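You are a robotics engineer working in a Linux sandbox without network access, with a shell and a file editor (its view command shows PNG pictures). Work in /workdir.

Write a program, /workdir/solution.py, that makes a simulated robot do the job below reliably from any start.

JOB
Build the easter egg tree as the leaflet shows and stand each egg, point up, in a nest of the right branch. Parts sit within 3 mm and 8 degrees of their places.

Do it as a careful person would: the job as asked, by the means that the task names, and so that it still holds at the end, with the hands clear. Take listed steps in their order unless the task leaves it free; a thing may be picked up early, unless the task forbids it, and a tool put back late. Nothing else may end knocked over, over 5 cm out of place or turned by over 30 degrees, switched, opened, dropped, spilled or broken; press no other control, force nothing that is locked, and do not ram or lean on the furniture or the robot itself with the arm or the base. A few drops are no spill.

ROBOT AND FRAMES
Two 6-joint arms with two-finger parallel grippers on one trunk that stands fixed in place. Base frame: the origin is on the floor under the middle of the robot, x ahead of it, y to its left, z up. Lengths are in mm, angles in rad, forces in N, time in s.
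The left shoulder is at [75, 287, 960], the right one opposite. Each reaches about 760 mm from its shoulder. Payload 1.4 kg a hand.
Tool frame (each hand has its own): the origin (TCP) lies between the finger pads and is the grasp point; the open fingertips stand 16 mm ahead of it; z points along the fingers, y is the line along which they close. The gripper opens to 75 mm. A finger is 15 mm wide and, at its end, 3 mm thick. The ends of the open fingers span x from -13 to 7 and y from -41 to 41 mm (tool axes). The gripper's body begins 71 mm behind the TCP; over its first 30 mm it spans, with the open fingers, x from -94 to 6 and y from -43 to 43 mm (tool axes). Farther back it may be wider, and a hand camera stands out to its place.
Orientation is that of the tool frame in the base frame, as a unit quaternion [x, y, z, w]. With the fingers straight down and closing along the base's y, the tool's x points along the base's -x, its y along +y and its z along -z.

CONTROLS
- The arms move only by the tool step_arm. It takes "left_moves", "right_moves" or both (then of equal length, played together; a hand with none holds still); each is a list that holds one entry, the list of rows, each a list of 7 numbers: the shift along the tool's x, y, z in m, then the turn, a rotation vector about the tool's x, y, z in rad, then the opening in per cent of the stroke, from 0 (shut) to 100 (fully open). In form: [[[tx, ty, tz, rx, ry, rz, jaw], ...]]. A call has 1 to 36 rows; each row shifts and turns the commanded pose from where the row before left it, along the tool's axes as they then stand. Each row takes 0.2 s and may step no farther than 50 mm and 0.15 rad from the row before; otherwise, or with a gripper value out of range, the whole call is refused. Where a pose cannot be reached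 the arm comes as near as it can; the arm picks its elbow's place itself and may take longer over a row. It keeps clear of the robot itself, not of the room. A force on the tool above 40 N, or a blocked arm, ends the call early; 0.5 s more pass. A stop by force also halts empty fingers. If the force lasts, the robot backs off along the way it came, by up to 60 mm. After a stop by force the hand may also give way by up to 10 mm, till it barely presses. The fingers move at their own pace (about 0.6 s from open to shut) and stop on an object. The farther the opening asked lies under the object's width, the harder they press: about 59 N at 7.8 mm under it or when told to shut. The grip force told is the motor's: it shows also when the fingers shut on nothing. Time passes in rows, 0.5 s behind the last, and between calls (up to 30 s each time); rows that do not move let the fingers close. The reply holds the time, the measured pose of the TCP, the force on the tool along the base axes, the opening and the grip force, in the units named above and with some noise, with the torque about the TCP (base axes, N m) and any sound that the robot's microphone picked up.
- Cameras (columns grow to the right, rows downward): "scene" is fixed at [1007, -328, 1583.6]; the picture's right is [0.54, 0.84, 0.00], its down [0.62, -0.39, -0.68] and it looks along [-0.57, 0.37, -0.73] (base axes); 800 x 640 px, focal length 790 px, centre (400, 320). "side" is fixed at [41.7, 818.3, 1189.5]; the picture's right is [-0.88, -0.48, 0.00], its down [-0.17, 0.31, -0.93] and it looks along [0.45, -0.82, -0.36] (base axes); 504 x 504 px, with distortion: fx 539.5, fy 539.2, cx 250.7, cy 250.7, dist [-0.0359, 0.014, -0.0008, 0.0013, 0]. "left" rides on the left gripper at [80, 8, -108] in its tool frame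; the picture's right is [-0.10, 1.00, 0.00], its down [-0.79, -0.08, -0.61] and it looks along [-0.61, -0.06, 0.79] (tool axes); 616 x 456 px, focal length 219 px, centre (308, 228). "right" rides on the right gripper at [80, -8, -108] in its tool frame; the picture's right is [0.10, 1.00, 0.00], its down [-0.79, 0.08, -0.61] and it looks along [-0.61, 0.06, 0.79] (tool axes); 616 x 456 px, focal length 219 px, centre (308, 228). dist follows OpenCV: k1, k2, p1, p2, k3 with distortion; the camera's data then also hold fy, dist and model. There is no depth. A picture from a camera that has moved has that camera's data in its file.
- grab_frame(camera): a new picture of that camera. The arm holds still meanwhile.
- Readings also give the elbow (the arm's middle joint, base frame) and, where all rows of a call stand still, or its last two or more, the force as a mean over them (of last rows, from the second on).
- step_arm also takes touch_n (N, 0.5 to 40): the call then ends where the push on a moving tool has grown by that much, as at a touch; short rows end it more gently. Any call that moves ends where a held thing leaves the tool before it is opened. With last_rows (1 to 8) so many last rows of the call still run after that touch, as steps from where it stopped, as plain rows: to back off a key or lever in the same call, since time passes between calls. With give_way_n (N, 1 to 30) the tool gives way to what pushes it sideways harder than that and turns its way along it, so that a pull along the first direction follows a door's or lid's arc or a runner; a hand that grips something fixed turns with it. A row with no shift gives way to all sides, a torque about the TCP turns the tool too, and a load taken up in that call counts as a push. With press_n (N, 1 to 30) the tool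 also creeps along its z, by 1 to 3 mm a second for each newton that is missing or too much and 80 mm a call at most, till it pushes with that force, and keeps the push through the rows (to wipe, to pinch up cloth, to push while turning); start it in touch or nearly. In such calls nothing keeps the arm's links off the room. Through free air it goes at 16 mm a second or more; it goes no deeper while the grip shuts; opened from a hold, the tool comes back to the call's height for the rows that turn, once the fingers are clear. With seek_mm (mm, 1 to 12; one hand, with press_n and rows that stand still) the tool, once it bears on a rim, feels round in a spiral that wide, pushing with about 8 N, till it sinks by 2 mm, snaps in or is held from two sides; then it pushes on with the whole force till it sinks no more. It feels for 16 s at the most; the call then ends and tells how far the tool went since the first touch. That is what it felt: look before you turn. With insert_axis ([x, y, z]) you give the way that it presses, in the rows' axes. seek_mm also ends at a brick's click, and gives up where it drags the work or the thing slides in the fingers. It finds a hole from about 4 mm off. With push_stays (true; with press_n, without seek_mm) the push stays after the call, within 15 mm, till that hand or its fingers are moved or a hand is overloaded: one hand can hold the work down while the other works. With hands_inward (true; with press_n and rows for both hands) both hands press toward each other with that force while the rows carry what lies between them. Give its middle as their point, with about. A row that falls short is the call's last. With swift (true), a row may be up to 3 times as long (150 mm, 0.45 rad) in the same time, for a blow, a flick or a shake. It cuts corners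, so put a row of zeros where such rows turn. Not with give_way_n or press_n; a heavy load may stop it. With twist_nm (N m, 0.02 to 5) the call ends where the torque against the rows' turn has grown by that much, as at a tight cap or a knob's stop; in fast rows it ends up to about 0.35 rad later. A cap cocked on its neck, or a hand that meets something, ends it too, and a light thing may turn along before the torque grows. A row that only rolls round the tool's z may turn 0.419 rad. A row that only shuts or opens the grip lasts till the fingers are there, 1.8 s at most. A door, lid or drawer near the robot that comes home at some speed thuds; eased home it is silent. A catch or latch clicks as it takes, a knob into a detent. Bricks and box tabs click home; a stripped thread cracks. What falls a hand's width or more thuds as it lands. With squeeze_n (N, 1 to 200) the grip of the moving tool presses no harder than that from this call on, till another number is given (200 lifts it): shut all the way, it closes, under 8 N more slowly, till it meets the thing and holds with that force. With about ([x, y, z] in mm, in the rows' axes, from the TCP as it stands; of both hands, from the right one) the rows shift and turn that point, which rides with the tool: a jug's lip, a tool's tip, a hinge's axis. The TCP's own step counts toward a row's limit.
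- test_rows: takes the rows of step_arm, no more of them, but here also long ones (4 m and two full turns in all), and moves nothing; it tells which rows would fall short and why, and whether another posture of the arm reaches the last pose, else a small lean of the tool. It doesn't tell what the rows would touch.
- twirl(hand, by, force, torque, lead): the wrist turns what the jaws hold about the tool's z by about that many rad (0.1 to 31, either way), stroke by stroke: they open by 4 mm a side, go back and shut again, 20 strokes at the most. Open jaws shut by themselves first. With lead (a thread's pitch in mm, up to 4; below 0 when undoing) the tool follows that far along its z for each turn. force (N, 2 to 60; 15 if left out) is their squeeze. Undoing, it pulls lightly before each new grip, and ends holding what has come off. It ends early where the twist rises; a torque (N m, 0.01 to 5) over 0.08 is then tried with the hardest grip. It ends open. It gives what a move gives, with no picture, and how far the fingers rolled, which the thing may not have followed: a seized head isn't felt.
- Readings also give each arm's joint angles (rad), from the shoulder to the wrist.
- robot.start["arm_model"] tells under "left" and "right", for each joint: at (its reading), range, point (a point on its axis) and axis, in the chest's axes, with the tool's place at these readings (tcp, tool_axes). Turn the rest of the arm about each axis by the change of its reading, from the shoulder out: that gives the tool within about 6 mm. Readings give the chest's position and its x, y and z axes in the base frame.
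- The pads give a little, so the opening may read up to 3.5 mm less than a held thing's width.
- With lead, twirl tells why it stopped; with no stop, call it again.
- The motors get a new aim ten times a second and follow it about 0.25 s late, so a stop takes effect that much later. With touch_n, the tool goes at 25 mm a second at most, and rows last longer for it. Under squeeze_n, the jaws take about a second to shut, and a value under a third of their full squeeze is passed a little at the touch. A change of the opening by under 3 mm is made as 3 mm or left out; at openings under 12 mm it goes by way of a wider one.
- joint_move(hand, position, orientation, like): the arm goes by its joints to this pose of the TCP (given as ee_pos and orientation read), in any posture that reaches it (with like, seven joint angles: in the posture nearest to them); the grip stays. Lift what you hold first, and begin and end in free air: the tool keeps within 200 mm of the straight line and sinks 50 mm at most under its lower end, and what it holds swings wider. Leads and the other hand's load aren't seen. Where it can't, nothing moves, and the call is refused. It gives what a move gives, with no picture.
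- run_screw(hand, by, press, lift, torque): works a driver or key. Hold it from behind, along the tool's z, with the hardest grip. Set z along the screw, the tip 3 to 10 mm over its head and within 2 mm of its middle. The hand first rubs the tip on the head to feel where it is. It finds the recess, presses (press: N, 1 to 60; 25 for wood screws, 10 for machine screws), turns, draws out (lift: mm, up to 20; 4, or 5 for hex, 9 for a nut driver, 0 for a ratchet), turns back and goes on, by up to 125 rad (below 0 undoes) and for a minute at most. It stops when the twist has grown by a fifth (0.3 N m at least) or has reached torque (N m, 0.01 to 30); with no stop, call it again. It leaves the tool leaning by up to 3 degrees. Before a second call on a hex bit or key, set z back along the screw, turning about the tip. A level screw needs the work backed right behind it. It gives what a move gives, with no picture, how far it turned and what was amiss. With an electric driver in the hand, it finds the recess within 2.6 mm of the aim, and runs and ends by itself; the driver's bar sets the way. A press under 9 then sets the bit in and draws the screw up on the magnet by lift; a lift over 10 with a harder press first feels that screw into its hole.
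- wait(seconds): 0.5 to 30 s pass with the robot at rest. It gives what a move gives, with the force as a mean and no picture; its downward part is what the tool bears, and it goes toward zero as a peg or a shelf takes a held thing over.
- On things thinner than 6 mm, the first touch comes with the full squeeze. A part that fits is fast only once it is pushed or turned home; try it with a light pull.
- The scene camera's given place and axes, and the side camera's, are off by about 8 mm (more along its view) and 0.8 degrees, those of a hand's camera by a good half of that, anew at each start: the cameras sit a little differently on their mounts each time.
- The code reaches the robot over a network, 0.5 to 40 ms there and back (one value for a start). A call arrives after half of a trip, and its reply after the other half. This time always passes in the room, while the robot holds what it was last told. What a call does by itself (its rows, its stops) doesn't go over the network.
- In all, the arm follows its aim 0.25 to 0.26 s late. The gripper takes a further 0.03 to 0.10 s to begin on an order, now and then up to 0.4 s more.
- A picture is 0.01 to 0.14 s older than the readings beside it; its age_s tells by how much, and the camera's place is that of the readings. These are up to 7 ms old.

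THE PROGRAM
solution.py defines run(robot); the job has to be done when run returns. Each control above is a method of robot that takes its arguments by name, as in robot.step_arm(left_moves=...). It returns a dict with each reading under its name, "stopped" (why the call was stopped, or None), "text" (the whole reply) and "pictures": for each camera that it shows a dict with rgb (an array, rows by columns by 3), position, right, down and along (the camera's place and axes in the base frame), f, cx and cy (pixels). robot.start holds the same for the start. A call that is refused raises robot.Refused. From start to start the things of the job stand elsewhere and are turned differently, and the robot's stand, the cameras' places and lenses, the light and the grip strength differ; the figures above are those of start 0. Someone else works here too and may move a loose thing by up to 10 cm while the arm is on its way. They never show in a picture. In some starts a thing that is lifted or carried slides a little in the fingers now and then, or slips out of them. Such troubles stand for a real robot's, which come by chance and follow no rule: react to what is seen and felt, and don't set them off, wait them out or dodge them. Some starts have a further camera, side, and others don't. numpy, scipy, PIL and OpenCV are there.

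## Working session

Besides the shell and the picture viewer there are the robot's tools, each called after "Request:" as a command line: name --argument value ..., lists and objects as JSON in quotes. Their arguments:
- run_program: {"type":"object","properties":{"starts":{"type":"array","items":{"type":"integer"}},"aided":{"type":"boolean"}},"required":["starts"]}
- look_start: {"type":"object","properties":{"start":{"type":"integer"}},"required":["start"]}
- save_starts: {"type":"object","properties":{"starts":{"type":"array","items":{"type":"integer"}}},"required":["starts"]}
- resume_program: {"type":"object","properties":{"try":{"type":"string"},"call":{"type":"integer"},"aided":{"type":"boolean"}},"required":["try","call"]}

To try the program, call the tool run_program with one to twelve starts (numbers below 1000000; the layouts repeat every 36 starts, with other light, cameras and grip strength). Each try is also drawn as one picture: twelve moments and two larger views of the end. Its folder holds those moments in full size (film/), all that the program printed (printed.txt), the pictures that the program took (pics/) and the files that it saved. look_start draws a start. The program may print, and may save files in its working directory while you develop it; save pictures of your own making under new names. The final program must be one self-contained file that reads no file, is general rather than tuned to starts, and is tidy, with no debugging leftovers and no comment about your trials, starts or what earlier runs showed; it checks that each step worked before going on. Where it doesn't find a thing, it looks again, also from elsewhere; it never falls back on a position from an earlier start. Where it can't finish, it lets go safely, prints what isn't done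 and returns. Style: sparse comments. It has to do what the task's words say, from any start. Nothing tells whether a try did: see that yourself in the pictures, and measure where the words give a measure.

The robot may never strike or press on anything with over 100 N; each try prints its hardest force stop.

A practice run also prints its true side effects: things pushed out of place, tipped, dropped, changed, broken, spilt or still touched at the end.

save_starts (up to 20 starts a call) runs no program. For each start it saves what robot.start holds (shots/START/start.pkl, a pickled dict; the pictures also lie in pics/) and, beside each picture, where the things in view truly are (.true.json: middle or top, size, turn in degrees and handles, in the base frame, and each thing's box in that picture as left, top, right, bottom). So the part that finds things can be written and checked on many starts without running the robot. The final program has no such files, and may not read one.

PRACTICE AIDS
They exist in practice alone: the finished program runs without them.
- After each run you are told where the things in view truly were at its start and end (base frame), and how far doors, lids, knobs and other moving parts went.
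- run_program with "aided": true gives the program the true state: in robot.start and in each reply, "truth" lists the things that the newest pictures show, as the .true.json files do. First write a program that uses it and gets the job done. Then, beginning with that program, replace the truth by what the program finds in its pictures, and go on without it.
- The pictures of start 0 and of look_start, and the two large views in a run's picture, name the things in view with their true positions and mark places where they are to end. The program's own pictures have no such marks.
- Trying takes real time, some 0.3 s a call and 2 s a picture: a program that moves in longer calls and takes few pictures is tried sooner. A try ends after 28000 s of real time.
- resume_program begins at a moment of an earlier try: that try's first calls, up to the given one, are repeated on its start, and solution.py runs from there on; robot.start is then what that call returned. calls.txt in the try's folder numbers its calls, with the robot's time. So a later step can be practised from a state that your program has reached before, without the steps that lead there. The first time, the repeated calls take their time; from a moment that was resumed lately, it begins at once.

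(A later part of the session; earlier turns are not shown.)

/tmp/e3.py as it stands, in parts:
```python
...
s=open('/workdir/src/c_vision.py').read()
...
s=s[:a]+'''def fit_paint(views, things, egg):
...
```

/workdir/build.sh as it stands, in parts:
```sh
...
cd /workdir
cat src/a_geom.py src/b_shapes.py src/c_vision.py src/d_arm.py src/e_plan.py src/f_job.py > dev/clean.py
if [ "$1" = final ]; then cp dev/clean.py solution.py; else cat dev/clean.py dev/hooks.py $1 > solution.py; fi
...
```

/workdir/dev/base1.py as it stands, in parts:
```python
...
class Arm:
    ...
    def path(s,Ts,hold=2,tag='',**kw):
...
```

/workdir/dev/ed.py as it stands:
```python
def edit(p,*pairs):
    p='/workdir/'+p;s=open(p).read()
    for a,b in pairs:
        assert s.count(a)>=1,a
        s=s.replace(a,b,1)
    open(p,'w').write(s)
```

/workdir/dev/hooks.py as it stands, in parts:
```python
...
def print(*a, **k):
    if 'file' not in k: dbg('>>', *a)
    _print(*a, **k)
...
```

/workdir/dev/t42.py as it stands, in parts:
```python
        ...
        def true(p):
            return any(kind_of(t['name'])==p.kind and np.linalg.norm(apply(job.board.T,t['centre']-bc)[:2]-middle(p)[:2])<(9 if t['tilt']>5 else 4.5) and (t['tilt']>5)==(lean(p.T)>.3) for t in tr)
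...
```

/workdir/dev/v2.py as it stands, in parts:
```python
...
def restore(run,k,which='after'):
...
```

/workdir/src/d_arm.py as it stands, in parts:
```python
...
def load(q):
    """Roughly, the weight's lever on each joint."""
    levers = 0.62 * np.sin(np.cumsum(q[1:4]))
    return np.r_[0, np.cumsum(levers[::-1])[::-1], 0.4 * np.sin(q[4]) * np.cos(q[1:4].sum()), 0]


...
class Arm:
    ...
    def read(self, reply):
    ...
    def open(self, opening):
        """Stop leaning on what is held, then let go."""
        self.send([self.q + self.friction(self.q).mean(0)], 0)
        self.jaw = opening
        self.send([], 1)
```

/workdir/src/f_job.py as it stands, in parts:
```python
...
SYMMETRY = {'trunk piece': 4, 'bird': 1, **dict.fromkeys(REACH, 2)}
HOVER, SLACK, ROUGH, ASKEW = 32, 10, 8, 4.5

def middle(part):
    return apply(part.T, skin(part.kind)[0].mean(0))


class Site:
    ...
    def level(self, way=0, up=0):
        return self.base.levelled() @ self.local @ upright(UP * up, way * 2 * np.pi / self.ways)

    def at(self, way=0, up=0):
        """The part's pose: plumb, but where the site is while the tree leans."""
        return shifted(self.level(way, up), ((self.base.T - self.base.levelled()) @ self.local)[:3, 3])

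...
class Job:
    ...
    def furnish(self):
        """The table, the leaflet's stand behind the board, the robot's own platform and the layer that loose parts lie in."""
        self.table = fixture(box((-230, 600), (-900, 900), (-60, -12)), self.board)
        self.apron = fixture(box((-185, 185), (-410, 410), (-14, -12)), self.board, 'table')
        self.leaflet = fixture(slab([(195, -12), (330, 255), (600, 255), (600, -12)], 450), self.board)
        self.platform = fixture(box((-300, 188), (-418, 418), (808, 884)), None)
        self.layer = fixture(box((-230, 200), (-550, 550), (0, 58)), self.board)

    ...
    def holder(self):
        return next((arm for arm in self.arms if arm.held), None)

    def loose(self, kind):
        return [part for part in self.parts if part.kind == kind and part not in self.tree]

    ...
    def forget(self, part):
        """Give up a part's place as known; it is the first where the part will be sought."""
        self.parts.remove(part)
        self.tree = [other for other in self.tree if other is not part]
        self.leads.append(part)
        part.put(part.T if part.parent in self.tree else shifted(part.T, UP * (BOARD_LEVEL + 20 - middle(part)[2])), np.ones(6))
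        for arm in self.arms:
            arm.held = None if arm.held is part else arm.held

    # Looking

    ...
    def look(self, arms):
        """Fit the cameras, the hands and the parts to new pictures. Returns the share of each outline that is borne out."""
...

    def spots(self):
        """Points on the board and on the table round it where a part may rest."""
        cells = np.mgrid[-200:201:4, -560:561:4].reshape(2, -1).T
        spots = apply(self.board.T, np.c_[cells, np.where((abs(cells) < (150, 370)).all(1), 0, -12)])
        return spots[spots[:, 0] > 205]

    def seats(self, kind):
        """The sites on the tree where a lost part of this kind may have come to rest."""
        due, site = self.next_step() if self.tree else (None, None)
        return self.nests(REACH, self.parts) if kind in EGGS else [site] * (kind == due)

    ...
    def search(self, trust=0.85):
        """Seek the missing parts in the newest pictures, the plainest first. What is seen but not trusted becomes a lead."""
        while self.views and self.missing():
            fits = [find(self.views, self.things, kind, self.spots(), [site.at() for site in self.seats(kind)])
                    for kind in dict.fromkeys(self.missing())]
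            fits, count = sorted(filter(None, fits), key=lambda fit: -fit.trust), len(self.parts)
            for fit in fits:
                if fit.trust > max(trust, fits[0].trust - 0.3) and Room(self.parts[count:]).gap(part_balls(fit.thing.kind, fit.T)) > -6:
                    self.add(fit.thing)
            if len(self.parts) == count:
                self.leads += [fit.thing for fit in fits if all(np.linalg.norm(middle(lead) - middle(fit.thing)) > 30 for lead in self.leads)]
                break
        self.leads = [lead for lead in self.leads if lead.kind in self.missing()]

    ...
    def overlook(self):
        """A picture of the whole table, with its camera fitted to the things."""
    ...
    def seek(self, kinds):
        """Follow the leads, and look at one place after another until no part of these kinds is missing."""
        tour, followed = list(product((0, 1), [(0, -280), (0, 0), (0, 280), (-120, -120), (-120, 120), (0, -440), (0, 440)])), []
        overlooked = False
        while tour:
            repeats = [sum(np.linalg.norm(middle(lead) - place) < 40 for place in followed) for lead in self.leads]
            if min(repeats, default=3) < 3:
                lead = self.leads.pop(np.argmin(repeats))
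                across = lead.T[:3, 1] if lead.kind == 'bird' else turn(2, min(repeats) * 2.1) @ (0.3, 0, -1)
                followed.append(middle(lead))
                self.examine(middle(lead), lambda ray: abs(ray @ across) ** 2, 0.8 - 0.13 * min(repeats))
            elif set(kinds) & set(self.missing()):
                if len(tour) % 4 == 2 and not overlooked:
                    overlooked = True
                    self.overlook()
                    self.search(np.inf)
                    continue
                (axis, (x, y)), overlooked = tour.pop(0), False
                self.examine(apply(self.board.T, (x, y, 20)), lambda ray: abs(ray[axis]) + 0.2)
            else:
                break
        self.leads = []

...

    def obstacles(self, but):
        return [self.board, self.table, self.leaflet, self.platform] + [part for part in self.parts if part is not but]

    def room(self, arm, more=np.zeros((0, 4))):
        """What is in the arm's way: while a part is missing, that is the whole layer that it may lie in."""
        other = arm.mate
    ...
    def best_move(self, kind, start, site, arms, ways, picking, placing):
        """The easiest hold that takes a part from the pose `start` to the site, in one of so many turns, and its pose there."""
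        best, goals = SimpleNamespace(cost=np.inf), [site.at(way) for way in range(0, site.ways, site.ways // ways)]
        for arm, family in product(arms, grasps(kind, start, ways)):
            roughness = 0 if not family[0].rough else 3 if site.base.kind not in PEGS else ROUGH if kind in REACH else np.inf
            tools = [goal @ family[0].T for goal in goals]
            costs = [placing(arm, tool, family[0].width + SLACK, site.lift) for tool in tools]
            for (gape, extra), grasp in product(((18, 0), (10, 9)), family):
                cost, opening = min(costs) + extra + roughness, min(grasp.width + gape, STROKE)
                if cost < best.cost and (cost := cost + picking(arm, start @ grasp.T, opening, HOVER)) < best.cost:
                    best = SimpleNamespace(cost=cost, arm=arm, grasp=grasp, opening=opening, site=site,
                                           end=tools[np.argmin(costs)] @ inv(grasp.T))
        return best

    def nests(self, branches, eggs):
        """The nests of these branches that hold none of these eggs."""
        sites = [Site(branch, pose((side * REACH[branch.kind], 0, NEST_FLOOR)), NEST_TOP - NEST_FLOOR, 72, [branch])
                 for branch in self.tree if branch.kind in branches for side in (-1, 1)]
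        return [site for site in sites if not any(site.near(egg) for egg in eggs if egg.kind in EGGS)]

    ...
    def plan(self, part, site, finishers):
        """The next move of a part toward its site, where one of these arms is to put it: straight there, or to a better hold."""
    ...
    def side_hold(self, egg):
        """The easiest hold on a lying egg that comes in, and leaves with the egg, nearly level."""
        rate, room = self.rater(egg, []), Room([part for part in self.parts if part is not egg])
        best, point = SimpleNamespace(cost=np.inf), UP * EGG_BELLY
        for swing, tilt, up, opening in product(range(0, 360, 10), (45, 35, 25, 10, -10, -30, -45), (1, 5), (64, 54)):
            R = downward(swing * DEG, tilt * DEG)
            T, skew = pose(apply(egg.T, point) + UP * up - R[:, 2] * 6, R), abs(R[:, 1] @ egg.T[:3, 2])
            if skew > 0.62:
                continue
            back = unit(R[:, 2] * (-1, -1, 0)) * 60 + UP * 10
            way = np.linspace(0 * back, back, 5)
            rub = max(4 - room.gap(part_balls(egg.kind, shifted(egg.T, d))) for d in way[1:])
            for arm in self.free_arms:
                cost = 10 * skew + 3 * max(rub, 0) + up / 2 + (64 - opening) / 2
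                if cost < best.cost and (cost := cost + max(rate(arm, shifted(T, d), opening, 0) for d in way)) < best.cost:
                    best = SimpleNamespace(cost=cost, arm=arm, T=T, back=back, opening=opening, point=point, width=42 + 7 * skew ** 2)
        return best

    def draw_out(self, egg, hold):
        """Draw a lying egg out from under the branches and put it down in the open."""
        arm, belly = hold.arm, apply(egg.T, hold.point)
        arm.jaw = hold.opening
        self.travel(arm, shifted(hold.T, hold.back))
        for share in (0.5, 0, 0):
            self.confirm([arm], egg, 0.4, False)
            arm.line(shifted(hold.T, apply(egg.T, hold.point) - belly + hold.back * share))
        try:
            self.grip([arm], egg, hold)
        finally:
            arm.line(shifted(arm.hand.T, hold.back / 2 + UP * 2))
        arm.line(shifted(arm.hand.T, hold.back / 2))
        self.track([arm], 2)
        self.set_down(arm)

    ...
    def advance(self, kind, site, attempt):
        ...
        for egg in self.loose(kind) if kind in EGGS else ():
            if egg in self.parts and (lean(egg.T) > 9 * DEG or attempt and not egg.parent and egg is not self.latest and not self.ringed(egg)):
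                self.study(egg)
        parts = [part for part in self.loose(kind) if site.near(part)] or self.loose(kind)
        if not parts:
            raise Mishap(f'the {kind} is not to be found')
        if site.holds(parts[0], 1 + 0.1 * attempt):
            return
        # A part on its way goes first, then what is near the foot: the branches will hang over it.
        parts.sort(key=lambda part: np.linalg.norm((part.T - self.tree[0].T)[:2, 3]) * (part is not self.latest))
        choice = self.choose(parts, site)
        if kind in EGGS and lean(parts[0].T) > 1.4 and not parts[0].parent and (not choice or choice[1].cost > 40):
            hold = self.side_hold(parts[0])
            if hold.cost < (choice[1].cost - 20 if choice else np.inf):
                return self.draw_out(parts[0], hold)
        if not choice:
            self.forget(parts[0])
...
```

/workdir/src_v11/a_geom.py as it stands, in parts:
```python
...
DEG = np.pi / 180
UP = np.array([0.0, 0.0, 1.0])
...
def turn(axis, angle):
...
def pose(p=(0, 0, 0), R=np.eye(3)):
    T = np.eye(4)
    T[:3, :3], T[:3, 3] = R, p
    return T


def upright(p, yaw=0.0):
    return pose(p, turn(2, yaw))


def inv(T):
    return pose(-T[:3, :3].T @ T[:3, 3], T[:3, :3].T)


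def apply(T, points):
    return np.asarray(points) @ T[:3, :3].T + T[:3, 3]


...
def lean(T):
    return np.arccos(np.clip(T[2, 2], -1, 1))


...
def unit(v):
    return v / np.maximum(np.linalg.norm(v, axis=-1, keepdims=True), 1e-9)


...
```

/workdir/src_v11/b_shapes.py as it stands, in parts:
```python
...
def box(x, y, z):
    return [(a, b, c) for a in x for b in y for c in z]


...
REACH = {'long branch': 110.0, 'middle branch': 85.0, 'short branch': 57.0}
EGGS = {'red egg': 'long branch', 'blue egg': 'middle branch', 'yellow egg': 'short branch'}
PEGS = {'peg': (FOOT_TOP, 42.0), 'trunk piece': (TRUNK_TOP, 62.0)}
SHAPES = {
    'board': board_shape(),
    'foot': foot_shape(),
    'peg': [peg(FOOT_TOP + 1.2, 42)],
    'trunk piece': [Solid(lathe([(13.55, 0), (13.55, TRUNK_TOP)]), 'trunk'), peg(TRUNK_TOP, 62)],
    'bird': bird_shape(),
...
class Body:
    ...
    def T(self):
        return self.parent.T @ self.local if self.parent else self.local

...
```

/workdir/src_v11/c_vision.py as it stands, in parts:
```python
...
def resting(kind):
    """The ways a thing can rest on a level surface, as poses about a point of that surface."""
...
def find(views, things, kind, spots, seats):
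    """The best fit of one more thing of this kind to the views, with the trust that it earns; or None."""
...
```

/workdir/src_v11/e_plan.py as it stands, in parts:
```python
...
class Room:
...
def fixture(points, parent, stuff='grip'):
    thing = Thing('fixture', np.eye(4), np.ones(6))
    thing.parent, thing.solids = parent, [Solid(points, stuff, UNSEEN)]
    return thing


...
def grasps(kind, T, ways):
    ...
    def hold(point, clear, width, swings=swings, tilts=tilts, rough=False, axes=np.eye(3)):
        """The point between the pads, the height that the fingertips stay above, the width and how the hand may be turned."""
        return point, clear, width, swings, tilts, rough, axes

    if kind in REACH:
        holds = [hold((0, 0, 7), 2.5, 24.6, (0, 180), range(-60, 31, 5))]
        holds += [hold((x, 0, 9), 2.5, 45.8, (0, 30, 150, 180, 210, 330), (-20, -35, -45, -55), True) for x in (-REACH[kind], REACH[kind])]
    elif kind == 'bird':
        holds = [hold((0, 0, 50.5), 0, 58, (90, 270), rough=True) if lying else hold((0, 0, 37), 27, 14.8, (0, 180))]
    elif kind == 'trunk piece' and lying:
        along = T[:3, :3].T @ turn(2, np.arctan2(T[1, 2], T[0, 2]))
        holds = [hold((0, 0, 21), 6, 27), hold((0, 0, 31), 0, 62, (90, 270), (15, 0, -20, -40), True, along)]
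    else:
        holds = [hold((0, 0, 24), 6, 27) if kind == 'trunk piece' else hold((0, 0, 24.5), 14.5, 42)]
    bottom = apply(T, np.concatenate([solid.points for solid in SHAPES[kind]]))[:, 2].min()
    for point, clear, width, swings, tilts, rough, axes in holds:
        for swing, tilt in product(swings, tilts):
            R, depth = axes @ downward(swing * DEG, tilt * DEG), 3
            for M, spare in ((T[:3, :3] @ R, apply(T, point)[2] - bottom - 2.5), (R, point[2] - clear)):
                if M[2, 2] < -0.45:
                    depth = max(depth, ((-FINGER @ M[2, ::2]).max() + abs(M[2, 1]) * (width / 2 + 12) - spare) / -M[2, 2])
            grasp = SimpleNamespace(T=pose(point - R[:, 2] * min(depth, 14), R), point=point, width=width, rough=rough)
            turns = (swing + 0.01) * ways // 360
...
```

Request:
run_program --starts '[305]' --aided true

```text
start 305: the program ran to its end; ended at 29 s after 15 calls; force stops 0; side effects: none; picture: runs/021_start305/film.png
truly, at the start (base frame, mm): trunk piece middle [440.0, -65.0, 783.0], turned -90.0 degrees; long branch middle [620.0, 285.0, 760.0], turned -90.0 degrees; red easter egg middle [620.0, -115.0, 779.0], turned -90.0 degrees; red easter egg middle [540.0, -115.0, 779.0], turned -90.0 degrees; trunk piece middle [408.0, -2.0, 783.0], turned -65.0 degrees; middle branch middle [540.0, 285.0, 760.0], turned -90.0 degrees; blue easter egg middle [620.0, -190.0, 779.0], turned -90.0 degrees; blue easter egg middle [540.0, -190.0, 779.0], turned -90.0 degrees; trunk piece middle [440.0, -189.0, 783.0], turned -90.0 degrees; short branch middle [460.0, 285.0, 760.0], turned -90.0 degrees; yellow easter egg middle [620.0, -265.0, 779.0], turned -90.0 degrees; yellow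 easter egg middle [540.0, -265.0, 779.0], turned -90.0 degrees; wooden bird middle [440.0, -260.0, 782.0], turned -90.0 degrees; pale work board middle [520.0, 60.0, 750.0], turned -90.0 degrees; egg tree foot middle [540.0, 60.0, 773.0], turned -90.0 degrees
truly, at the end (base frame, mm): trunk piece middle [440.0, -65.0, 783.0], turned -90.0 degrees; long branch middle [620.0, 285.0, 760.0], turned -90.0 degrees; red easter egg middle [620.0, -115.0, 779.0], turned -90.0 degrees; red easter egg middle [540.0, -115.0, 779.0], turned -90.0 degrees; trunk piece middle [408.0, -2.0, 783.0], turned -65.0 degrees; middle branch middle [540.0, 285.0, 760.0], turned -90.0 degrees; blue easter egg middle [620.0, -190.0, 779.0], turned -90.0 degrees; blue easter egg middle [540.0, -190.0, 779.0], turned -90.0 degrees; trunk piece middle [440.0, -189.0, 783.0], turned -90.0 degrees; short branch middle [460.0, 285.0, 760.0], turned -90.0 degrees; yellow easter egg middle [620.0, -265.0, 779.0], turned -90.0 degrees; yellow easter egg middle [540.0, -265.0, 779.0], turned -90.0 degrees; wooden bird middle [440.0, -260.0, 782.0], turned -90.0 degrees; egg tree foot middle [540.0, 60.0, 773.0], turned -90.0 degrees; pale work board middle [520.0, 60.0, 750.0], turned -90.0 degrees
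home t 4.5 [ 3.   1.7  6.9  1.6 -4.5 -5.2] [ 5.8 -5.5 17.8 -9.8 -4.5 -4.4] [339.2 251.5 969.4] [ 338.5 -248.   968.6] 75.0
sync0 True t 5.2 [ 3.3  1.7  6.9  1.6 -4.5 -4.9] [  5.6  -6.6  18.8 -11.6  -4.3  -2.6] [339.2 251.6 969.4] [ 338.7 -248.   968.6] 75.0
sync0 True t 6.0 [ 3.7  2.   6.1  2.1 -4.5 -4.6] [  5.6  -6.6  18.8 -11.6  -4.3  -2.6] [339.3 251.7 969.5] [ 338.7 -248.   968.6] 75.0
low t 8.3 [-0.7 -9.3 14.3  6.7 -6.  -5.8] [  5.2  -6.3  18.  -11.1  -4.3  -3. ] [416.4 330.  816.8] [ 338.8 -248.1  968.7] 75.0
sync low True t 9.1 [-0.8 -7.6 11.1  8.2 -6.  -5.9] [  5.2  -5.9  17.5 -11.   -4.3  -3. ] [417.  330.  816.9] [ 338.9 -248.1  968.7] 75.0
shut t 14.8 [-2.  -8.4 10.5  5.4 -7.7 -4.9] [  4.6  -6.4  17.  -10.   -4.2  -3.5] [418.  330.  817.3] [ 338.8 -248.3  969. ] 0.0
sync shut True t 15.6 [-2.  -8.4 10.5  5.4 -7.7 -4.9] [  4.8  -8.3  18.9 -12.   -4.   -3.4] [418.  330.  817.3] [ 338.8 -248.3  969. ] 0.0
0.1
offset t 18.8 [ 22.1 -71.2  79.9 -30.5  10.9  33.9] [  4.4  -7.9  18.4 -11.9  -3.9  -3.7] [329.7 257.3 972.4] [ 338.9 -248.4  969. ] 0.0
sync off True t 19.6 [  9.  -22.4  25.9 -21.4  10.3  18.8] [  4.4  -7.6  17.5 -11.4  -3.9  -3.8] [340.6 251.6 970.8] [ 339.  -248.4  969.1] 0.0
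low t 21.9 [ 1.  10.1 -8.6  6.1  2.8  0.5] [  4.4  -7.6  17.5 -11.4  -3.9  -3.8] [423.1 329.3 814.6] [ 339.  -248.4  969.1] 0.0
home t 24.3 [ 2.6 -4.4  1.8  2.5  5.7  2.9] [  4.1  -7.3  16.7 -10.9  -3.9  -4.1] [340.5 249.3 972.1] [ 339.1 -248.5  969.2] 0.0
R park t 26.6 [ 4.1 -4.6  2.6  2.   5.7  2.3] [-16.   -9.4  18.7  -5.7  -0.6 -10.6] [340.5 249.7 972. ] [ 275.1 -462.8  969.5] 0.0
R home t 28.9 [ 4.1 -4.6  2.6  2.   5.7  2.3] [-2.1 -4.8 -1.5  9.3 -1.5 -6.1] [340.5 249.7 972. ] [ 339.4 -250.5  973.3] 0.0
```

```bash
cd /workdir; cp runs/020_start305/solution.py solution.py; sed -n 1,190p src/c_vision.py; sed -n '/^def slab/,/^def /p;/^def box/,/^def /p' src/*.py; cat dev/sh.py
```

```text
# ---------------------------------------------------------------- seeing

def mode(samples, start, width):
    for _ in range(6):
        weight = np.exp(-0.5 * (((samples - start) / width) ** 2).sum(1))
        start = (weight @ samples + 2 * start) / (weight.sum() + 2)
    return start


TONE_LEAST, TONE_STEP, TONE_CELLS = np.array([-0.9, -1.1, -2.4]), np.array([0.016, 0.02, 0.15]), (140, 140, 22)


@cache
def colour_table():
    """The odds of each stuff, on a grid of colours."""
    cells, table = np.float32(np.indices(TONE_CELLS).reshape(3, -1).T * TONE_STEP + TONE_LEAST), []
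    for path, spread in COLOURS.values():
        beads = np.concatenate([np.linspace(a, b, 8) for a, b in zip(path, path[1:])])
        table.append(((1 + cdist(cells / spread, beads / spread, 'sqeuclidean') / 8) ** -5.5).mean(1) / np.prod(spread) / 16)
    return np.float32(table)


def camera(picture):
    return pose(picture['position'], Rotation.from_matrix(np.c_[picture['right'], picture['down'], picture['along']]).as_matrix())


class View:
    """A picture from a camera whose pose is the body `eye`."""

    def __init__(self, picture, eye):
        self.eye, self.f = eye, picture['f']
        self.centre = np.array([picture['cx'], picture['cy']]) - 0.5
        self.rgb = cv2.GaussianBlur(np.asarray(picture['rgb'], np.float32), (0, 0), 0.6)
        self.size = np.array(self.rgb.shape[1::-1])
        r, g, b = np.log(self.rgb + 8).transpose(2, 0, 1)
        self.tone = np.stack([r - g, g - b, (r + g + b) / 3], -1)

    def project(self, points):
        c = apply(inv(self.eye.T), points)
        return c[..., :2] / np.maximum(c[..., 2:], 1e-3) * self.f + self.centre

    def inside(self, u, border=0):
        return ((u >= border) & (u <= self.size - 1 - border)).all(-1)

    def rays(self, u):
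        return unit(np.c_[(u - self.centre) / self.f, np.ones(len(u))])

    def cast(self, things, u):
        T = self.eye.T
        return cast(things, T[:3, 3], self.rays(u) @ T[:3, :3].T)

    def grid(self, step):
        return np.mgrid[:self.size[1]:step, :self.size[0]:step][::-1].transpose(1, 2, 0)

    def at(self, image, u):
        u = np.rint(np.clip(u, 0, self.size - 1)).astype(int)
        return image[u[..., 1], u[..., 0]]

    def balance(self, things, board=None):
        """Rate each pixel as each stuff, with the board and the table setting the colours. Returns the board's."""
        u = self.grid(8).reshape(-1, 2)
        tones, on_board = self.at(self.tone, u), self.cast(things, u)[2] == STUFFS.index('board')
        width, step = np.array([0.05, 0.07, 0.4]), np.mean(COLOURS['table'][0], 0)
        if board is None:
            fits = [np.exp(-0.5 * (((tones[:, None] - tones[on_board][::5] - d) / width) ** 2).sum(2)) for d in (0, step)]
            board = tones[on_board][::5][(fits[0][on_board].sum(0) * fits[1].sum(0)).argmax()]
        board = mode(tones[on_board], board, width)
        table = mode(tones[~on_board], board + step, width)
        light = table - step if (self.at(self.rgb, u)[on_board, 0] > 250).sum() > 0.3 * on_board.sum() else board
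        cells = [np.ravel_multi_index(np.moveaxis(np.rint((self.tone - zero - TONE_LEAST) / TONE_STEP).astype(int), 2, 0), TONE_CELLS, 'clip')
                 for zero in (light, board)]
        self.odds = np.array([odds[cells[i in PALE]] for i, odds in enumerate(colour_table())])
        # For each stuff: 1 where a pixel may be of it, -1 where it is plainly another, 0 where that cannot be told.
        rival = self.odds[:-1].max(0)
        agree = self.odds > rival / 5
        agree[PALE] = agree[PALE].any(0)
        akin = agree.copy()
        for kin in (REDS, GREENS, OCHRES):
            akin[kin] |= agree[kin].any(0)
        self.verdict = (np.int8(agree) - ~akin) * (rival > np.maximum(self.odds[-1], 0.3))
        return board

    def verdicts(self, stuff, u):
        col, row = np.moveaxis(np.clip(u + 0.5, 0, self.size - 1).astype(int), -1, 0)
        return self.verdict[stuff, row, col] * self.inside(u)

    def samples(self, things, wanted, margin):
        """Points on the wanted things, in the camera's axes, with their stuffs; small patches get more than their share."""
        u = np.mgrid[-margin:self.size[0] + margin:6, -margin:self.size[1] + margin:6].reshape(2, -1).T
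        depth, owner, stuff, _ = self.cast(things, u)
        patch = (owner + 1) * len(STUFFS) + stuff
        chance = np.sqrt(32 / np.bincount(patch)[patch]) * np.array([thing in wanted for thing in things] + [False])[owner]
        keep = np.random.default_rng(0).random(len(u)) < chance
        return self.rays(u[keep]) * depth[keep, None], stuff[keep]

    def discord(self, points, stuff, moves=np.zeros((1, 6))):
        """For each small move of the camera, the share of the points that fall on a wrong colour."""
        c = points - moves[:, None, :3] - np.cross(moves[:, None, 3:], points)
        verdict = self.verdicts(stuff, c[..., :2] / np.maximum(c[..., 2:], 1) * self.f + self.centre)
        return ((verdict < 0).sum(1) + 5) / ((verdict != 0).sum(1) + 20)

    def align(self, things, wanted, cov, rng):
        """Move the camera, within the doubt `cov`, to where the picture's colours best agree with the things."""
        root, (points, stuff) = np.linalg.cholesky(cov), self.samples(things, wanted, 48)
        tries, best = rng.normal(size=(900, 6)), np.zeros((1, 6))
        for _ in range(7):
            tries = np.r_[best, tries]
            best = tries[np.argsort(self.discord(points, stuff, tries @ root.T) + 0.006 * (tries ** 2).sum(1))[:20]]
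            tries = best[rng.integers(20, size=250)] + rng.multivariate_normal(np.zeros(6), np.cov(best.T) * 0.4, 250)
        self.eye.local = self.eye.local @ screw(root @ best[0])

    def locate(self, things, wanted, enough=0.45, widenings=(0, 2, 10, 4, 40)):
        """Fit the camera to the edges of the wanted things, by way of their colours if need be. Returns the fit's merit."""
        eye, start, cov, rng = self.eye, self.eye.local, self.eye.cov, np.random.default_rng(0)
        best, wide = (-np.inf, start), cov + np.diag(np.repeat([2, 0.01], 3) ** 2)
        for i, widening in enumerate(widenings):
            eye.local, eye.cov = best[1] if i % 2 else start, wide * widening if widening else cov
            if widening:
                self.align(things, wanted, eye.cov, rng)
            refine([self], things, [eye], (12, 6, 3), wanted)
            found, off = self.last.found, twist(inv(start) @ eye.local)
            merit = found.sum() / (len(found) + 20) - 2 * self.discord(*self.samples(things, wanted, 0))[0]
            best = max(best, (merit - 0.02 * np.sqrt(off @ np.linalg.solve(wide, off)), eye.local), key=lambda fit: fit[0])
            if best[0] > enough:
                break
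        merit, eye.local = best
        return merit

    def outline(self, things, wanted):
        """Points on the visible edges of the wanted things, their normals in the picture and what is on either side."""
        eye, parts = self.eye.T[:3, 3], []
        for thing in wanted:
            T = thing.T
            origin = apply(inv(T), eye)
            for solid in thing.solids:
                front = (solid.planes[:, :3] @ origin + solid.planes[:, 3] > 0)[solid.faces]
                ends = solid.ends[(front[:, 0] != front[:, 1]) | (front.all(1) & solid.sharp)]
                gap = (6 if thing.kind == 'board' else 3) * max(np.linalg.norm(origin - solid.centre), 100) / self.f
                marks = np.r_[0, np.cumsum(np.linalg.norm(ends[:, 1] - ends[:, 0], axis=1))]
                along = np.arange(gap / 2, marks[-1], gap)
                k = np.searchsorted(marks, along) - 1
                way = unit(ends[k, 1] - ends[k, 0])
                x = ends[k, 0] + way * (along - marks[k])[:, None]
                rows = np.c_[x, apply(T, x), way @ T[:3, :3].T, np.full(len(x), things.index(thing))]
                ringed = (thing.kind in EGGS) & (rows[:, 5] < BOARD_LEVEL + 10)
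                parts.append(rows[(x[:, 2] > solid.span[0]) & (x[:, 2] < solid.span[1]) & ~ringed])
        rows = np.concatenate(parts)
        rows = rows[self.inside(self.project(rows[:, 3:6]), 4)]
        local, world, way, owner = rows[:, :3], rows[:, 3:6], rows[:, 6:9], rows[:, 9].astype(int)
        u, far = self.project(world), np.linalg.norm(world - eye, axis=1)
        n = unit(self.project(world + 0.1 * way) - u) @ [[0, 1], [-1, 0]]
        depth, met, stuff, normal = (a.reshape(3, len(u), *a.shape[1:])
                                     for a in self.cast(things, np.r_[u, u - 1.2 * n, u + 1.2 * n]))
        hidden = (depth[0] < far - 1) | ((met[1:] != owner) & (depth[1:] < far - 8)).any(0) | (met[1:] != owner).all(0)
        plain = (stuff[1] == stuff[2]) & ((normal[1] * normal[2]).sum(1) > 0.8) & (abs(depth[1] - depth[2]) < 8)
        keep = ~hidden & ~plain & (stuff[1:] != STUFFS.index('grip')).any(0)
        outward = (met[1] == owner) * 1.0 - (met[2] == owner)
        return SimpleNamespace(local=local[keep], owner=owner[keep], u=u[keep], n=n[keep], sides=stuff[1:, keep], outward=outward[keep])

    def across(self, m, steps):
        """The colours at these steps (pixels) across the outline m, and where they were taken."""
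        line = np.float32(m.u[:, None] + m.n[:, None] * steps[:, None])
        beside = np.float32(m.n @ [[0, 1], [-1, 0]])[:, None]
        if not len(line):
            return np.zeros((0, len(steps), 3)), line
        return sum(cv2.remap(self.rgb, line + k * beside, None, cv2.INTER_LINEAR, borderMode=cv2.BORDER_REPLICATE)
                   for k in (-1, 0, 1)) / 3, line

    def match(self, things, wanted, reach):
        """The outline, with the best edge within reach (pixels) across each point and how good that edge is."""
        m = self.outline(things, wanted)
        steps = np.arange(-reach - 5, reach + 5.1, 0.5)
        rgb, line = self.across(m, steps)
        slope = np.linalg.norm(np.gradient(rgb, axis=1), axis=2) * 2
        pixel = np.rint(np.clip(line, 0, self.size - 1)).astype(int)
        first, second = (self.odds[side[:, None], pixel[..., 1], pixel[..., 0]] for side in m.sides)
        vote = ndimage.uniform_filter1d((first - second) / (first + second + 1), 7, axis=1)
        change = (np.roll(vote, 6, 1) - np.roll(vote, -6, 1)) / 2
        alike = np.isin(m.sides, [STUFFS.index('bird'), STUFFS.index('board')]).all(0) | (m.sides[0] == m.sides[1])
        trust = np.where(alike[:, None], 0.3 * (reach < 5), np.clip(change + 0.2 * (reach < 5), 0, 1))
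        peak = (slope >= np.roll(slope, 1, 1)) & (slope >= np.roll(slope, -1, 1)) & (abs(steps) <= reach) & (slope > 2.5)
        merit = peak * trust * np.minimum(slope / 12, 1)
        j = np.clip((merit * slope ** 0.3 * np.exp(-0.5 * (steps / reach) ** 2)).argmax(1), 1, len(steps) - 2)
        a, b, c = (slope[np.arange(len(j)), j + k] for k in (-1, 0, 1))
        m.goal = m.u + m.n * (steps[j] + np.clip(0.25 * (a - c) / np.minimum(a - 2 * b + c, -1e-6), -1, 1))[:, None]
        m.weight = merit[np.arange(len(j)), j]
        return m

def box(x, y, z):
    return [(a, b, c) for a in x for b in y for c in z]


def lathe(profile, x=0.0, n=28):
def slab(outline, half):
    return [(x, y, z) for x, z in outline for y in (-half, half)]


def peg(z0, z1):
# python3 dev/sh.py RUN WHAT HALF k k k...   overlays round the held part / a kind / whole (-)
exec(open('/workdir/dev/v2.py').read())
run,what,half=sys.argv[1],sys.argv[2],int(sys.argv[3]);ims=[]
if '_' not in run: run=sorted(glob.glob(f'/workdir/runs/*_start{run}'))[-1].split('/')[-1]
for k in map(int,sys.argv[4:]):
    job,arms=restore(run,k);h=job.holder()
    if what=='-': c=None
    elif what=='held': c=middle(h.held) if h else arms[0].hand.T[:3,3]
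    elif what=='top': c=middle(job.tree[-1])+UP*20
    elif what=='tool': c=arms[0].hand.T[:3,3]
    else: c=np.array(what.split(','),float)
    for v in views_of(job,arms):
        a=overlay(v,job.things,c,half,int(os.environ.get('S',400)),draw=not os.environ.get('RAW'));cv2.putText(a,str(k),(4,16),0,.6,(255,255,255),2);ims.append(a)
n=int(os.environ.get('N',4))
while len(ims)%n and len(ims)>n: ims.append(ims[0]*0)
cv2.imwrite('/workdir/dev/a.png',np.vstack([np.hstack(ims[i:i+n]) for i in range(0,len(ims),n)])[...,::-1])
```

```bash
cd /workdir; python3 - <<'EOF'
import json,glob,numpy as np
out=[]
for d in sorted(glob.glob('shots/*'),key=lambda x:int(x.split('/')[1])):
    tr={}
    for f in glob.glob(d+'/pics/*.true.json'):
        for o in json.load(open(f))['things']: tr[o['name']]=o
    if 'egg tree leaflet' in tr and 'pale work board' in tr:
        l,b=tr['egg tree leaflet'],tr['pale work board'];out.append((d[6:],(np.array(l['centre'])-b['centre']).round().tolist(),l['yaw'],l['size']))
for o in out[:40:2]: print(o)
EOF
sed -n 535,595p runs/020_start323/log.txt | grep -v 'search.*missing ..red egg.. $' | cut -c1-120 | head -50; sed -n 1080,1095p runs/020_start323/log.txt | cut -c1-160
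```

```text
('27', [300.0, 49.0, 123.0], -86.0, [420.0, 193.0, 265.0])
('51', [358.0, -20.0, 123.0], -88.0, [420.0, 193.0, 265.0])
[403 740s] FORGET red egg [ 388.8 -104.4  852.7] lean 0.2 hd 18.8
[404 744s] watch 0.4s right True eye-target [-144.7   31.6  162. ]
[405 744s] look#125 r 1.0mm 0.2deg m0.69  0.4s
[406 744s] OVERLOOK
[407 750s] watch 0.7s right True eye-target [-137.3  -36.8  160.6]
[408 750s] look#126 r 0.7mm 0.1deg m0.64  0.4s
[409 755s] watch 0.4s right True eye-target [ -37.9 -140.7  158. ]
[410 755s] look#127 r 1.3mm 0.2deg m0.68 tp:22/59 0.4s
[411 761s] watch 0.7s right True eye-target [-141.   -35.9  163.1]
[412 761s] look#128 r 1.5mm 0.1deg m0.57 fo:78/45 ha:51/55 0.4s
[413 767s] watch 0.7s right True eye-target [-188.5    7.9  164.2]
[414 767s] look#129 r 1.8mm 0.4deg m0.48 ha:51/49 0.6s
[415 771s] watch 0.9s right True eye-target [-256.1 -205.7  184.5]
[416 771s] look#130 r 2.7mm 0.7deg m0.57 re:16/38 ha:51/31 0.5s
[417 780s] watch 1.3s right True eye-target [ 116.  -118.3  118.7]
[418 780s] look#131 r 1.6mm 0.4deg m0.64  0.4s
[419 780s] OVERLOOK
[420 787s] watch 0.8s right True eye-target [-102.6 -101.8  224.4]
[421 787s] look#132 r 2.8mm 0.4deg m0.58  0.6s
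[422 794s] watch 1.6s right True eye-target [ 133.6 -138.8  256. ]
[423 794s] look#133 r 1.3mm 0.3deg m0.73 bi:245/60 0.4s
[424 803s] watch 1.8s right True eye-target [-160.   -48.4  121.6]
[425 803s] look#134 r 1.9mm 0.4deg m0.64 fo:74/57 ha:51/45 0.3s
[425 803s] watch 0.3s right False eye-target [-152.3 -928.4  120.6]
[426 806s] watch 0.5s right True eye-target [ -45.4 -160.6  119.7]
[427 806s] look#135 r 0.8mm 0.2deg m0.69 ha:51/59 0.4s
[428 806s] OVERLOOK
[429 811s] watch 0.7s right True eye-target [ -79.7 -187.5  117.8]
[430 811s] look#136 r 2.8mm 0.4deg m0.59 tp:32/59 bi:102/55 0.4s
[431 816s] watch 0.8s right True eye-target [-116.7 -336.   161.9]
[432 816s] look#137 r 2.5mm 0.4deg m0.67 tp:22/50 0.4s
[433 821s] watch 1.0s right True eye-target [  39.3 -160.2  120.9]
[434 821s] look#138 r 1.7mm 0.4deg m0.68  0.4s
[435 828s] watch 1.0s right True eye-target [   2.4 -185.3  161.8]
[436 828s] look#139 r 1.2mm 0.3deg m0.64  0.4s
[437 828s] OVERLOOK
[439 840s] watch 1.7s right True eye-target [ 33.7 158.  121.2]
[440 840s] look#140 r 2.4mm 0.5deg m0.45 ha:51/59 0.7s
[440 840s] watch 0.2s right False eye-target [  41.8 -723.4  119.9]
[440 840s] >> the red egg is not to be found
[441 840s] OVERLOOK
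[753 1655s] watch 1.5s left True eye-target [-187.5   26.   185. ]
[754 1655s] look#275 l 1.0mm 0.3deg m0.60  0.4s
[754 1655s] search 0.2s missing ['red egg'] 
[755 1662s] watch 0.6s right True eye-target [-149.5   70.2  251.7]
[756 1662s] look#276 r 2.9mm 0.3deg m0.76 bi:51/47 0.5s
[756 1662s] search 0.4s missing [] re [207.1 -82.  -12. ] lean 0.0 hd 1.9
[757 1669s] watch 1.1s left True eye-target [-239.5  203.6  170.7]
[758 1676s] watch 0.8s right True eye-target [-150.5 -116.9   65.5]
[760 1676s] look#277 l 0.6mm 0.1deg m0.74 r 2.8mm 0.3deg m0.61 re:40/42 ha:52/56 0.5s
[760 1676s]   paint red egg z 6.9 share 0.68 slant 19 lean 103
[760 1676s]   lying red egg share 0.95 [576.4 -44.2 767. ] lean 104.0 hd -70.6
[760 1676s] search 0.0s missing [] 
[760 1676s] STUDY red egg [576.4 -44.2 767. ] lean 104.0 hd -70.6
[760 1676s] plan 44.7s red egg [576.4 -44.2 767. ] lean 104.0 hd -70.6 cost inf
[760 1676s] FORGET red egg [576.4 -44.2 767. ] lean 104.0 hd -70.6
[760 1676s] >> no hold takes the red egg to its place
```

```bash
cd /workdir; grep -n -i 'egg' src/b_shapes.py | head -20; python3 - <<'EOF'
import sys;sys.path.insert(0,'dev')
from ed import edit
edit('src/e_plan.py',
('''    elif kind == 'trunk piece' and lying:
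        along = T[:3, :3].T @ turn(2, np.arctan2(T[1, 2], T[0, 2]))
        holds = [hold((0, 0, 21), 6, 27), hold((0, 0, 31), 0, 62, (90, 270), (15, 0, -20, -40), True, along)]
    else:
        holds = [hold((0, 0, 24), 6, 27) if kind == 'trunk piece' else hold((0, 0, 24.5), 14.5, 42)]
''','''    else:
        holds = [hold((0, 0, 24.5), 14.5, 42) if kind in EGGS else hold((0, 0, 21 if lying else 24), 6, 27)]
        along, length = T[:3, :3].T @ turn(2, np.arctan2(T[1, 2], T[0, 2])), 54 if kind in EGGS else 62
        holds += [hold((0, 0, length / 2), 0, length, (90, 270), (30, 15, 0, -20, -40), True, along)] * int(lying)
'''))
edit('src/f_job.py',
("self.layer = fixture(box((-230, 200), (-550, 550), (0, 58)), self.board)","self.layer = fixture(box((-230, 260), (-550, 550), (0, 58)), self.board)"),
('''    def spots(self):
        """Points on the board and on the table round it where a part may rest."""
        cells = np.mgrid[-200:201:4, -560:561:4].reshape(2, -1).T
''','''    def spots(self, kind):
        """Points on the board and on the table round it where a part may rest; an egg may roll as far as the leaflet."""
        cells = np.mgrid[-200:261 if kind in EGGS else 201:4, -560:561:4].reshape(2, -1).T
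'''),
("find(self.views, self.things, kind, self.spots(), [","find(self.views, self.things, kind, self.spots(kind), ["),
('''        for arm in self.arms:
            arm.held = None if arm.held is part else arm.held
''','''        for arm in self.arms:
            if arm.held is part:
                arm.held, arm.jaw = None, max(arm.jaw, 50)
'''),
('''        tour, followed = list(product((0, 1), [(0, -280), (0, 0), (0, 280), (-120, -120), (-120, 120), (0, -440), (0, 440)])), []
        overlooked = False
''','''        places = [(0, -280), (0, 0), (0, 280), (170, -160), (170, 160), (-120, -120), (-120, 120), (0, -440), (0, 440)]
        tour, followed, overlooked = list(product((0, 1), places)), [], False
'''),
('''    def obstacles(self, but):
        return''','''    def obstacles(self, but):
        """The leaflet is taken to stand as near as it may, but behind any egg that has rolled there."""
        rolled = [apply(inv(self.board.T), middle(part))[0] - 178 for part in self.parts if part.kind in EGGS and not part.parent]
        self.leaflet.local = pose((max(rolled + [self.leaflet.local[0, 3]] * bool(self.holder()) + [0]), 0, 0))
        return'''),
('''            roughness = 0 if not family[0].rough else 3 if site.base.kind not in PEGS else ROUGH if kind in REACH else np.inf
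''','''            roughness = 0 if not family[0].rough else 3 if site.base.kind not in PEGS else REACH.get(kind, np.inf) / 7
'''),
("HOVER, SLACK, ROUGH, ASKEW = 32, 10, 8, 4.5","HOVER, SLACK, ASKEW = 32, 10, 4.5"),
)
EOF
grep -n 'ROUGH' src/*.py
cat > dev/t5.py <<'EOF'
exec(open('/workdir/dev/v2.py').read())
np.set_printoptions(precision=1,suppress=True,linewidth=200)
run='020_start323'
for k in range(125,150):
    job,arms=restore(run,k,'before');seen=job.look(arms)
    f=find(job.views,job.things,'red egg',job.spots('red egg'),[s.at() for s in job.seats('red egg')])
    print(k,arms[0].name,f and ('%.2f'%f.trust,middle(f.thing),'%.0f'%(lean(f.T)/DEG)))
    if k in (125,131,135,139):
        job.overlook();f=find(job.views,job.things,'red egg',job.spots('red egg'),[])
        print('  scene',f and ('%.2f'%f.trust,middle(f.thing)))
EOF
export OMP_NUM_THREADS=1; python3 dev/t5.py
```

```text
59:    """Points on an egg, at the angles a from its blunt end and b round it."""
64:def egg_shape(stuff):
69:def egg_paint():
77:    return np.float32(points - UP * EGG_BELLY), np.float32(unit(np.cross(shell(a, b + 1e-3) - points, shell(a + 1e-3, b) - points))), np.float32(pale - pale.mean())
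119:BOARD_LEVEL, FOOT_TOP, TRUNK_TOP, BAR_TOP, NEST_TOP, NEST_FLOOR, EGG_BELLY = 752.0, 26.0, 34.0, 12.0, 17.3, 5.7, 22.0
122:EGGS = {'red egg': 'long branch', 'blue egg': 'middle branch', 'yellow egg': 'short branch'}
132:    **{kind: egg_shape(kind.split()[0]) for kind in EGGS},
125 right ('0.40', array([584.6, -70.6, 759.3]), '104')
  scene ('0.64', array([580.5, -70.6, 766.5]))
126 right ('0.57', array([581.5, -64.9, 766.5]), '0')
127 right ('0.58', array([590.2, -65.3, 759.6]), '104')
128 right None
129 right None
130 right None
131 right None
  scene ('0.72', array([579.7, -68.8, 766.5]))
132 right ('0.77', array([583.4, -66.7, 766.5]), '0')
133 right None
134 right ('0.44', array([599.5, -69.4, 766.5]), '0')
135 right ('0.45', array([594.5, -45.1, 766.5]), '0')
  scene ('0.69', array([580.9, -71.1, 766.5]))
136 right None
137 right None
138 right ('0.49', array([586.2, -67.5, 759.3]), '104')
139 right None
  scene ('0.73', array([581.3, -68. , 766.5]))
140 right None
141 right ('0.63', array([584.7, -67.8, 759.7]), '104')
142 right ('0.71', array([585. , -72.2, 766.5]), '0')
143 right None
144 right ('0.40', array([623.1, -69.1, 766.5]), '0')
145 right ('0.65', array([589.3, -67.7, 759.5]), '104')
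146 right None
147 right None
148 right None
149 right ('0.14', array([595.2, -66.2, 759.6]), '104')
```

```bash
cd /workdir; sed -n 56,68p src/b_shapes.py; python3 - <<'EOF'
import sys;sys.path.insert(0,'dev')
from ed import edit
edit('src/f_job.py',
('''        """The leaflet is taken to stand as near as it may, but behind any egg that has rolled there."""
        rolled = [apply(inv(self.board.T), middle(part))[0] - 178 for part in self.parts if part.kind in EGGS and not part.parent]
        self.leaflet.local = pose((max(rolled + [self.leaflet.local[0, 3]] * bool(self.holder()) + [0]), 0, 0))
''',''),
('''        # A part on its way goes first''','''        # The leaflet is taken to stand as near as it may, but behind an egg that has rolled that far.
        self.leaflet.local = pose((max(0, *(apply(inv(self.board.T), middle(part))[0] - 182 for part in parts)), 0, 0))
        # A part on its way goes first'''))
EOF
cat > dev/t6.py <<'EOF'
exec(open('/workdir/dev/v2.py').read())
np.set_printoptions(precision=1,suppress=True,linewidth=200)
job,arms=restore('020_start323',277);job.latest=None
egg=job.loose('red egg')[0];site=job.nests(['long branch'],job.tree)[0];belly=apply(egg.T,UP*22)
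print(belly,middle(egg),np.concatenate([s.points for s in SHAPES['red egg']])[:,2].max())
for hd in map(int,sys.argv[1:]):
    if hd: egg.local=upright(np.r_[belly[:2],740],hd*DEG)@resting('red egg')[1]
    job.leaflet.local=pose((max(0,apply(inv(job.board.T),middle(egg))[0]-182),0,0))
    t=time.time();m=job.plan(egg,site,job.arms)
    print(hd,'plan %.1f'%m.cost,*([m.arm.name,'rough',m.grasp.rough,'w',m.grasp.width,m.site.base.kind,m.end[:3,3],'lean %.0f'%(lean(m.end)/DEG),'z',(egg.T@m.grasp.T)[:3,2]] if m.cost<1e9 else []),'%.0fs'%(time.time()-t),end=' | ')
    t=time.time();h=job.side_hold(egg);print('side %.1f'%h.cost,'%.0fs'%(time.time()-t),flush=True)
EOF
export OMP_NUM_THREADS=1; (python3 dev/t6.py 0 -45 -20 10 40 > /tmp/a.txt & python3 dev/t6.py 90 120 150 180 -120 > /tmp/b.txt; wait); cat /tmp/a.txt /tmp/b.txt
```

```text
def shell(a, b):
    """Points on an egg, at the angles a from its blunt end and b round it."""
    width = 20.85 * np.sin(a) * (1 + 0.14 * np.cos(a) + 0.05 * np.cos(a) ** 2)
    return np.c_[width * np.cos(b), width * np.sin(b), 27.4 - 28 * np.cos(a)]


def egg_shape(stuff):
    return [Solid(shell(*np.array(list(product(np.linspace(0.2, np.pi - 0.2, 13), np.arange(0, 360, 18) * DEG))).T), stuff)]


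@cache
[576.3 -71.1 762. ] [577.3 -70.8 766.5] 54.84186417955476
0 plan 4.3 right rough False w 42 long branch [ 391.1 -100.5  820.4] lean 0 z [ 0.6 -0.1 -0.8] 1s | side 26.7 5s
-45 plan inf 75s | side inf 2s
-20 plan inf 73s | side inf 2s
10 plan inf 77s | side 17.8 2s
40 plan inf 63s | side 17.3 2s
[576.3 -71.1 762. ] [577.3 -70.8 766.5] 54.84186417955476
90 plan 44.0 right rough True w 54 board [355.6 210.3 778.8] lean 104 z [ 0.6 -0.  -0.8] 87s | side inf 2s
120 plan 90.1 left rough False w 42 board [489.6 321.5 778.8] lean 104 z [ 0.3 -0.6 -0.7] 90s | side inf 3s
150 plan 22.3 right rough False w 42 long branch [ 391.1 -100.5  820.4] lean 0 z [ 0.7 -0.1 -0.7] 40s | side inf 3s
180 plan 29.7 right rough False w 42 board [ 296.2 -241.8  778.8] lean 104 z [ 0.5  0.  -0.9] 59s | side 51.4 3s
-120 plan 38.9 right rough False w 42 long branch [ 391.1 -100.5  820.4] lean 0 z [ 0.5  0.5 -0.7] 71s | side 53.2 2s
```

```bash
cd /workdir; python3 - <<'EOF'
import sys;sys.path.insert(0,'dev')
from ed import edit
edit('src/f_job.py',
('"""The easiest hold on a lying egg that comes in, and leaves with the egg, nearly level."""','"""The easiest hold on a lying egg that comes in, and leaves with the egg, nearly level or along the fingers."""'),
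('''        for swing, tilt, up, opening in product(range(0, 360, 10), (45, 35, 25, 10, -10, -30, -45), (1, 5), (64, 54)):''',
 '''        for swing, tilt, up, opening, steep in product(range(0, 360, 10), (45, 35, 25, 10, -10, -30, -45), (1, 5), (64, 54), (1, 0)):'''),
("            back = unit(R[:, 2] * (-1, -1, 0)) * 60 + UP * 10\n","            back = unit(R[:, 2] * (-1, -1, -steep)) * 60 + UP * 10\n"),
('"""Draw a lying egg out from under the branches and put it down in the open."""','"""Draw a lying egg out from under the branches or the leaflet and put it down in the open."""'),
)
EOF
sed -i 's/t=time.time();m=job.plan(egg,site,job.arms)/t=time.time();m=job.plan(egg,site,job.arms) if os.environ.get("P") else SimpleNamespace(cost=np.inf)/; s/print(.side %.1f.%h.cost,/print("side %.1f"%h.cost,*([h.arm.name,h.T[:3,2],h.back,h.opening] if h.cost<1e9 else []),/' dev/t6.py
export OMP_NUM_THREADS=1; (P=1 python3 dev/t6.py -70 -90 > /tmp/a.txt & python3 dev/t6.py -70 -45 -20 10 40 65 90 120 150 180 -150 -120 > /tmp/b.txt; wait); cat /tmp/a.txt /tmp/b.txt
```

```text
[576.3 -71.1 762. ] [577.3 -70.8 766.5] 54.84186417955476
-70 plan 114.2 right rough True w 54 board [266.8 227.3 778.8] lean 104 z [ 0.6  0.2 -0.8] 79s | side inf 3s
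-90 plan 52.1 right rough True w 54 board [266.8 227.3 778.8] lean 104 z [ 0.6 -0.  -0.8] 73s | side inf 3s
[576.3 -71.1 762. ] [577.3 -70.8 766.5] 54.84186417955476
-70 plan inf 0s | side inf 3s
-45 plan inf 0s | side 49.8 right [ 0.5 -0.1 -0.9] [-29.5   5.2  62. ] 64 3s
-20 plan inf 0s | side 11.7 right [ 0.5  0.1 -0.9] [-29.5  -5.2  62. ] 64 4s
10 plan inf 0s | side 6.9 right [ 0.5  0.1 -0.9] [-29.5  -5.2  62. ] 64 2s
40 plan inf 0s | side 11.7 right [ 0.5  0.1 -0.9] [-29.5  -5.2  62. ] 64 4s
65 plan inf 0s | side 29.6 right [ 0.6  0.4 -0.7] [-36.7 -21.2  52.4] 54 5s
90 plan inf 0s | side inf 6s
120 plan inf 0s | side inf 4s
150 plan inf 0s | side 40.3 right [ 0.5  0.  -0.9] [-30.   0.  62.] 64 4s
180 plan inf 0s | side 12.7 right [ 0.5  0.1 -0.9] [-29.5  -5.2  62. ] 64 4s
-150 plan inf 0s | side 13.3 right [ 0.5  0.1 -0.9] [-29.5  -5.2  62. ] 64 3s
-120 plan inf 0s | side 53.2 right [ 0.6  0.4 -0.7] [-36.7 -21.2  52.4] 54 4s
```

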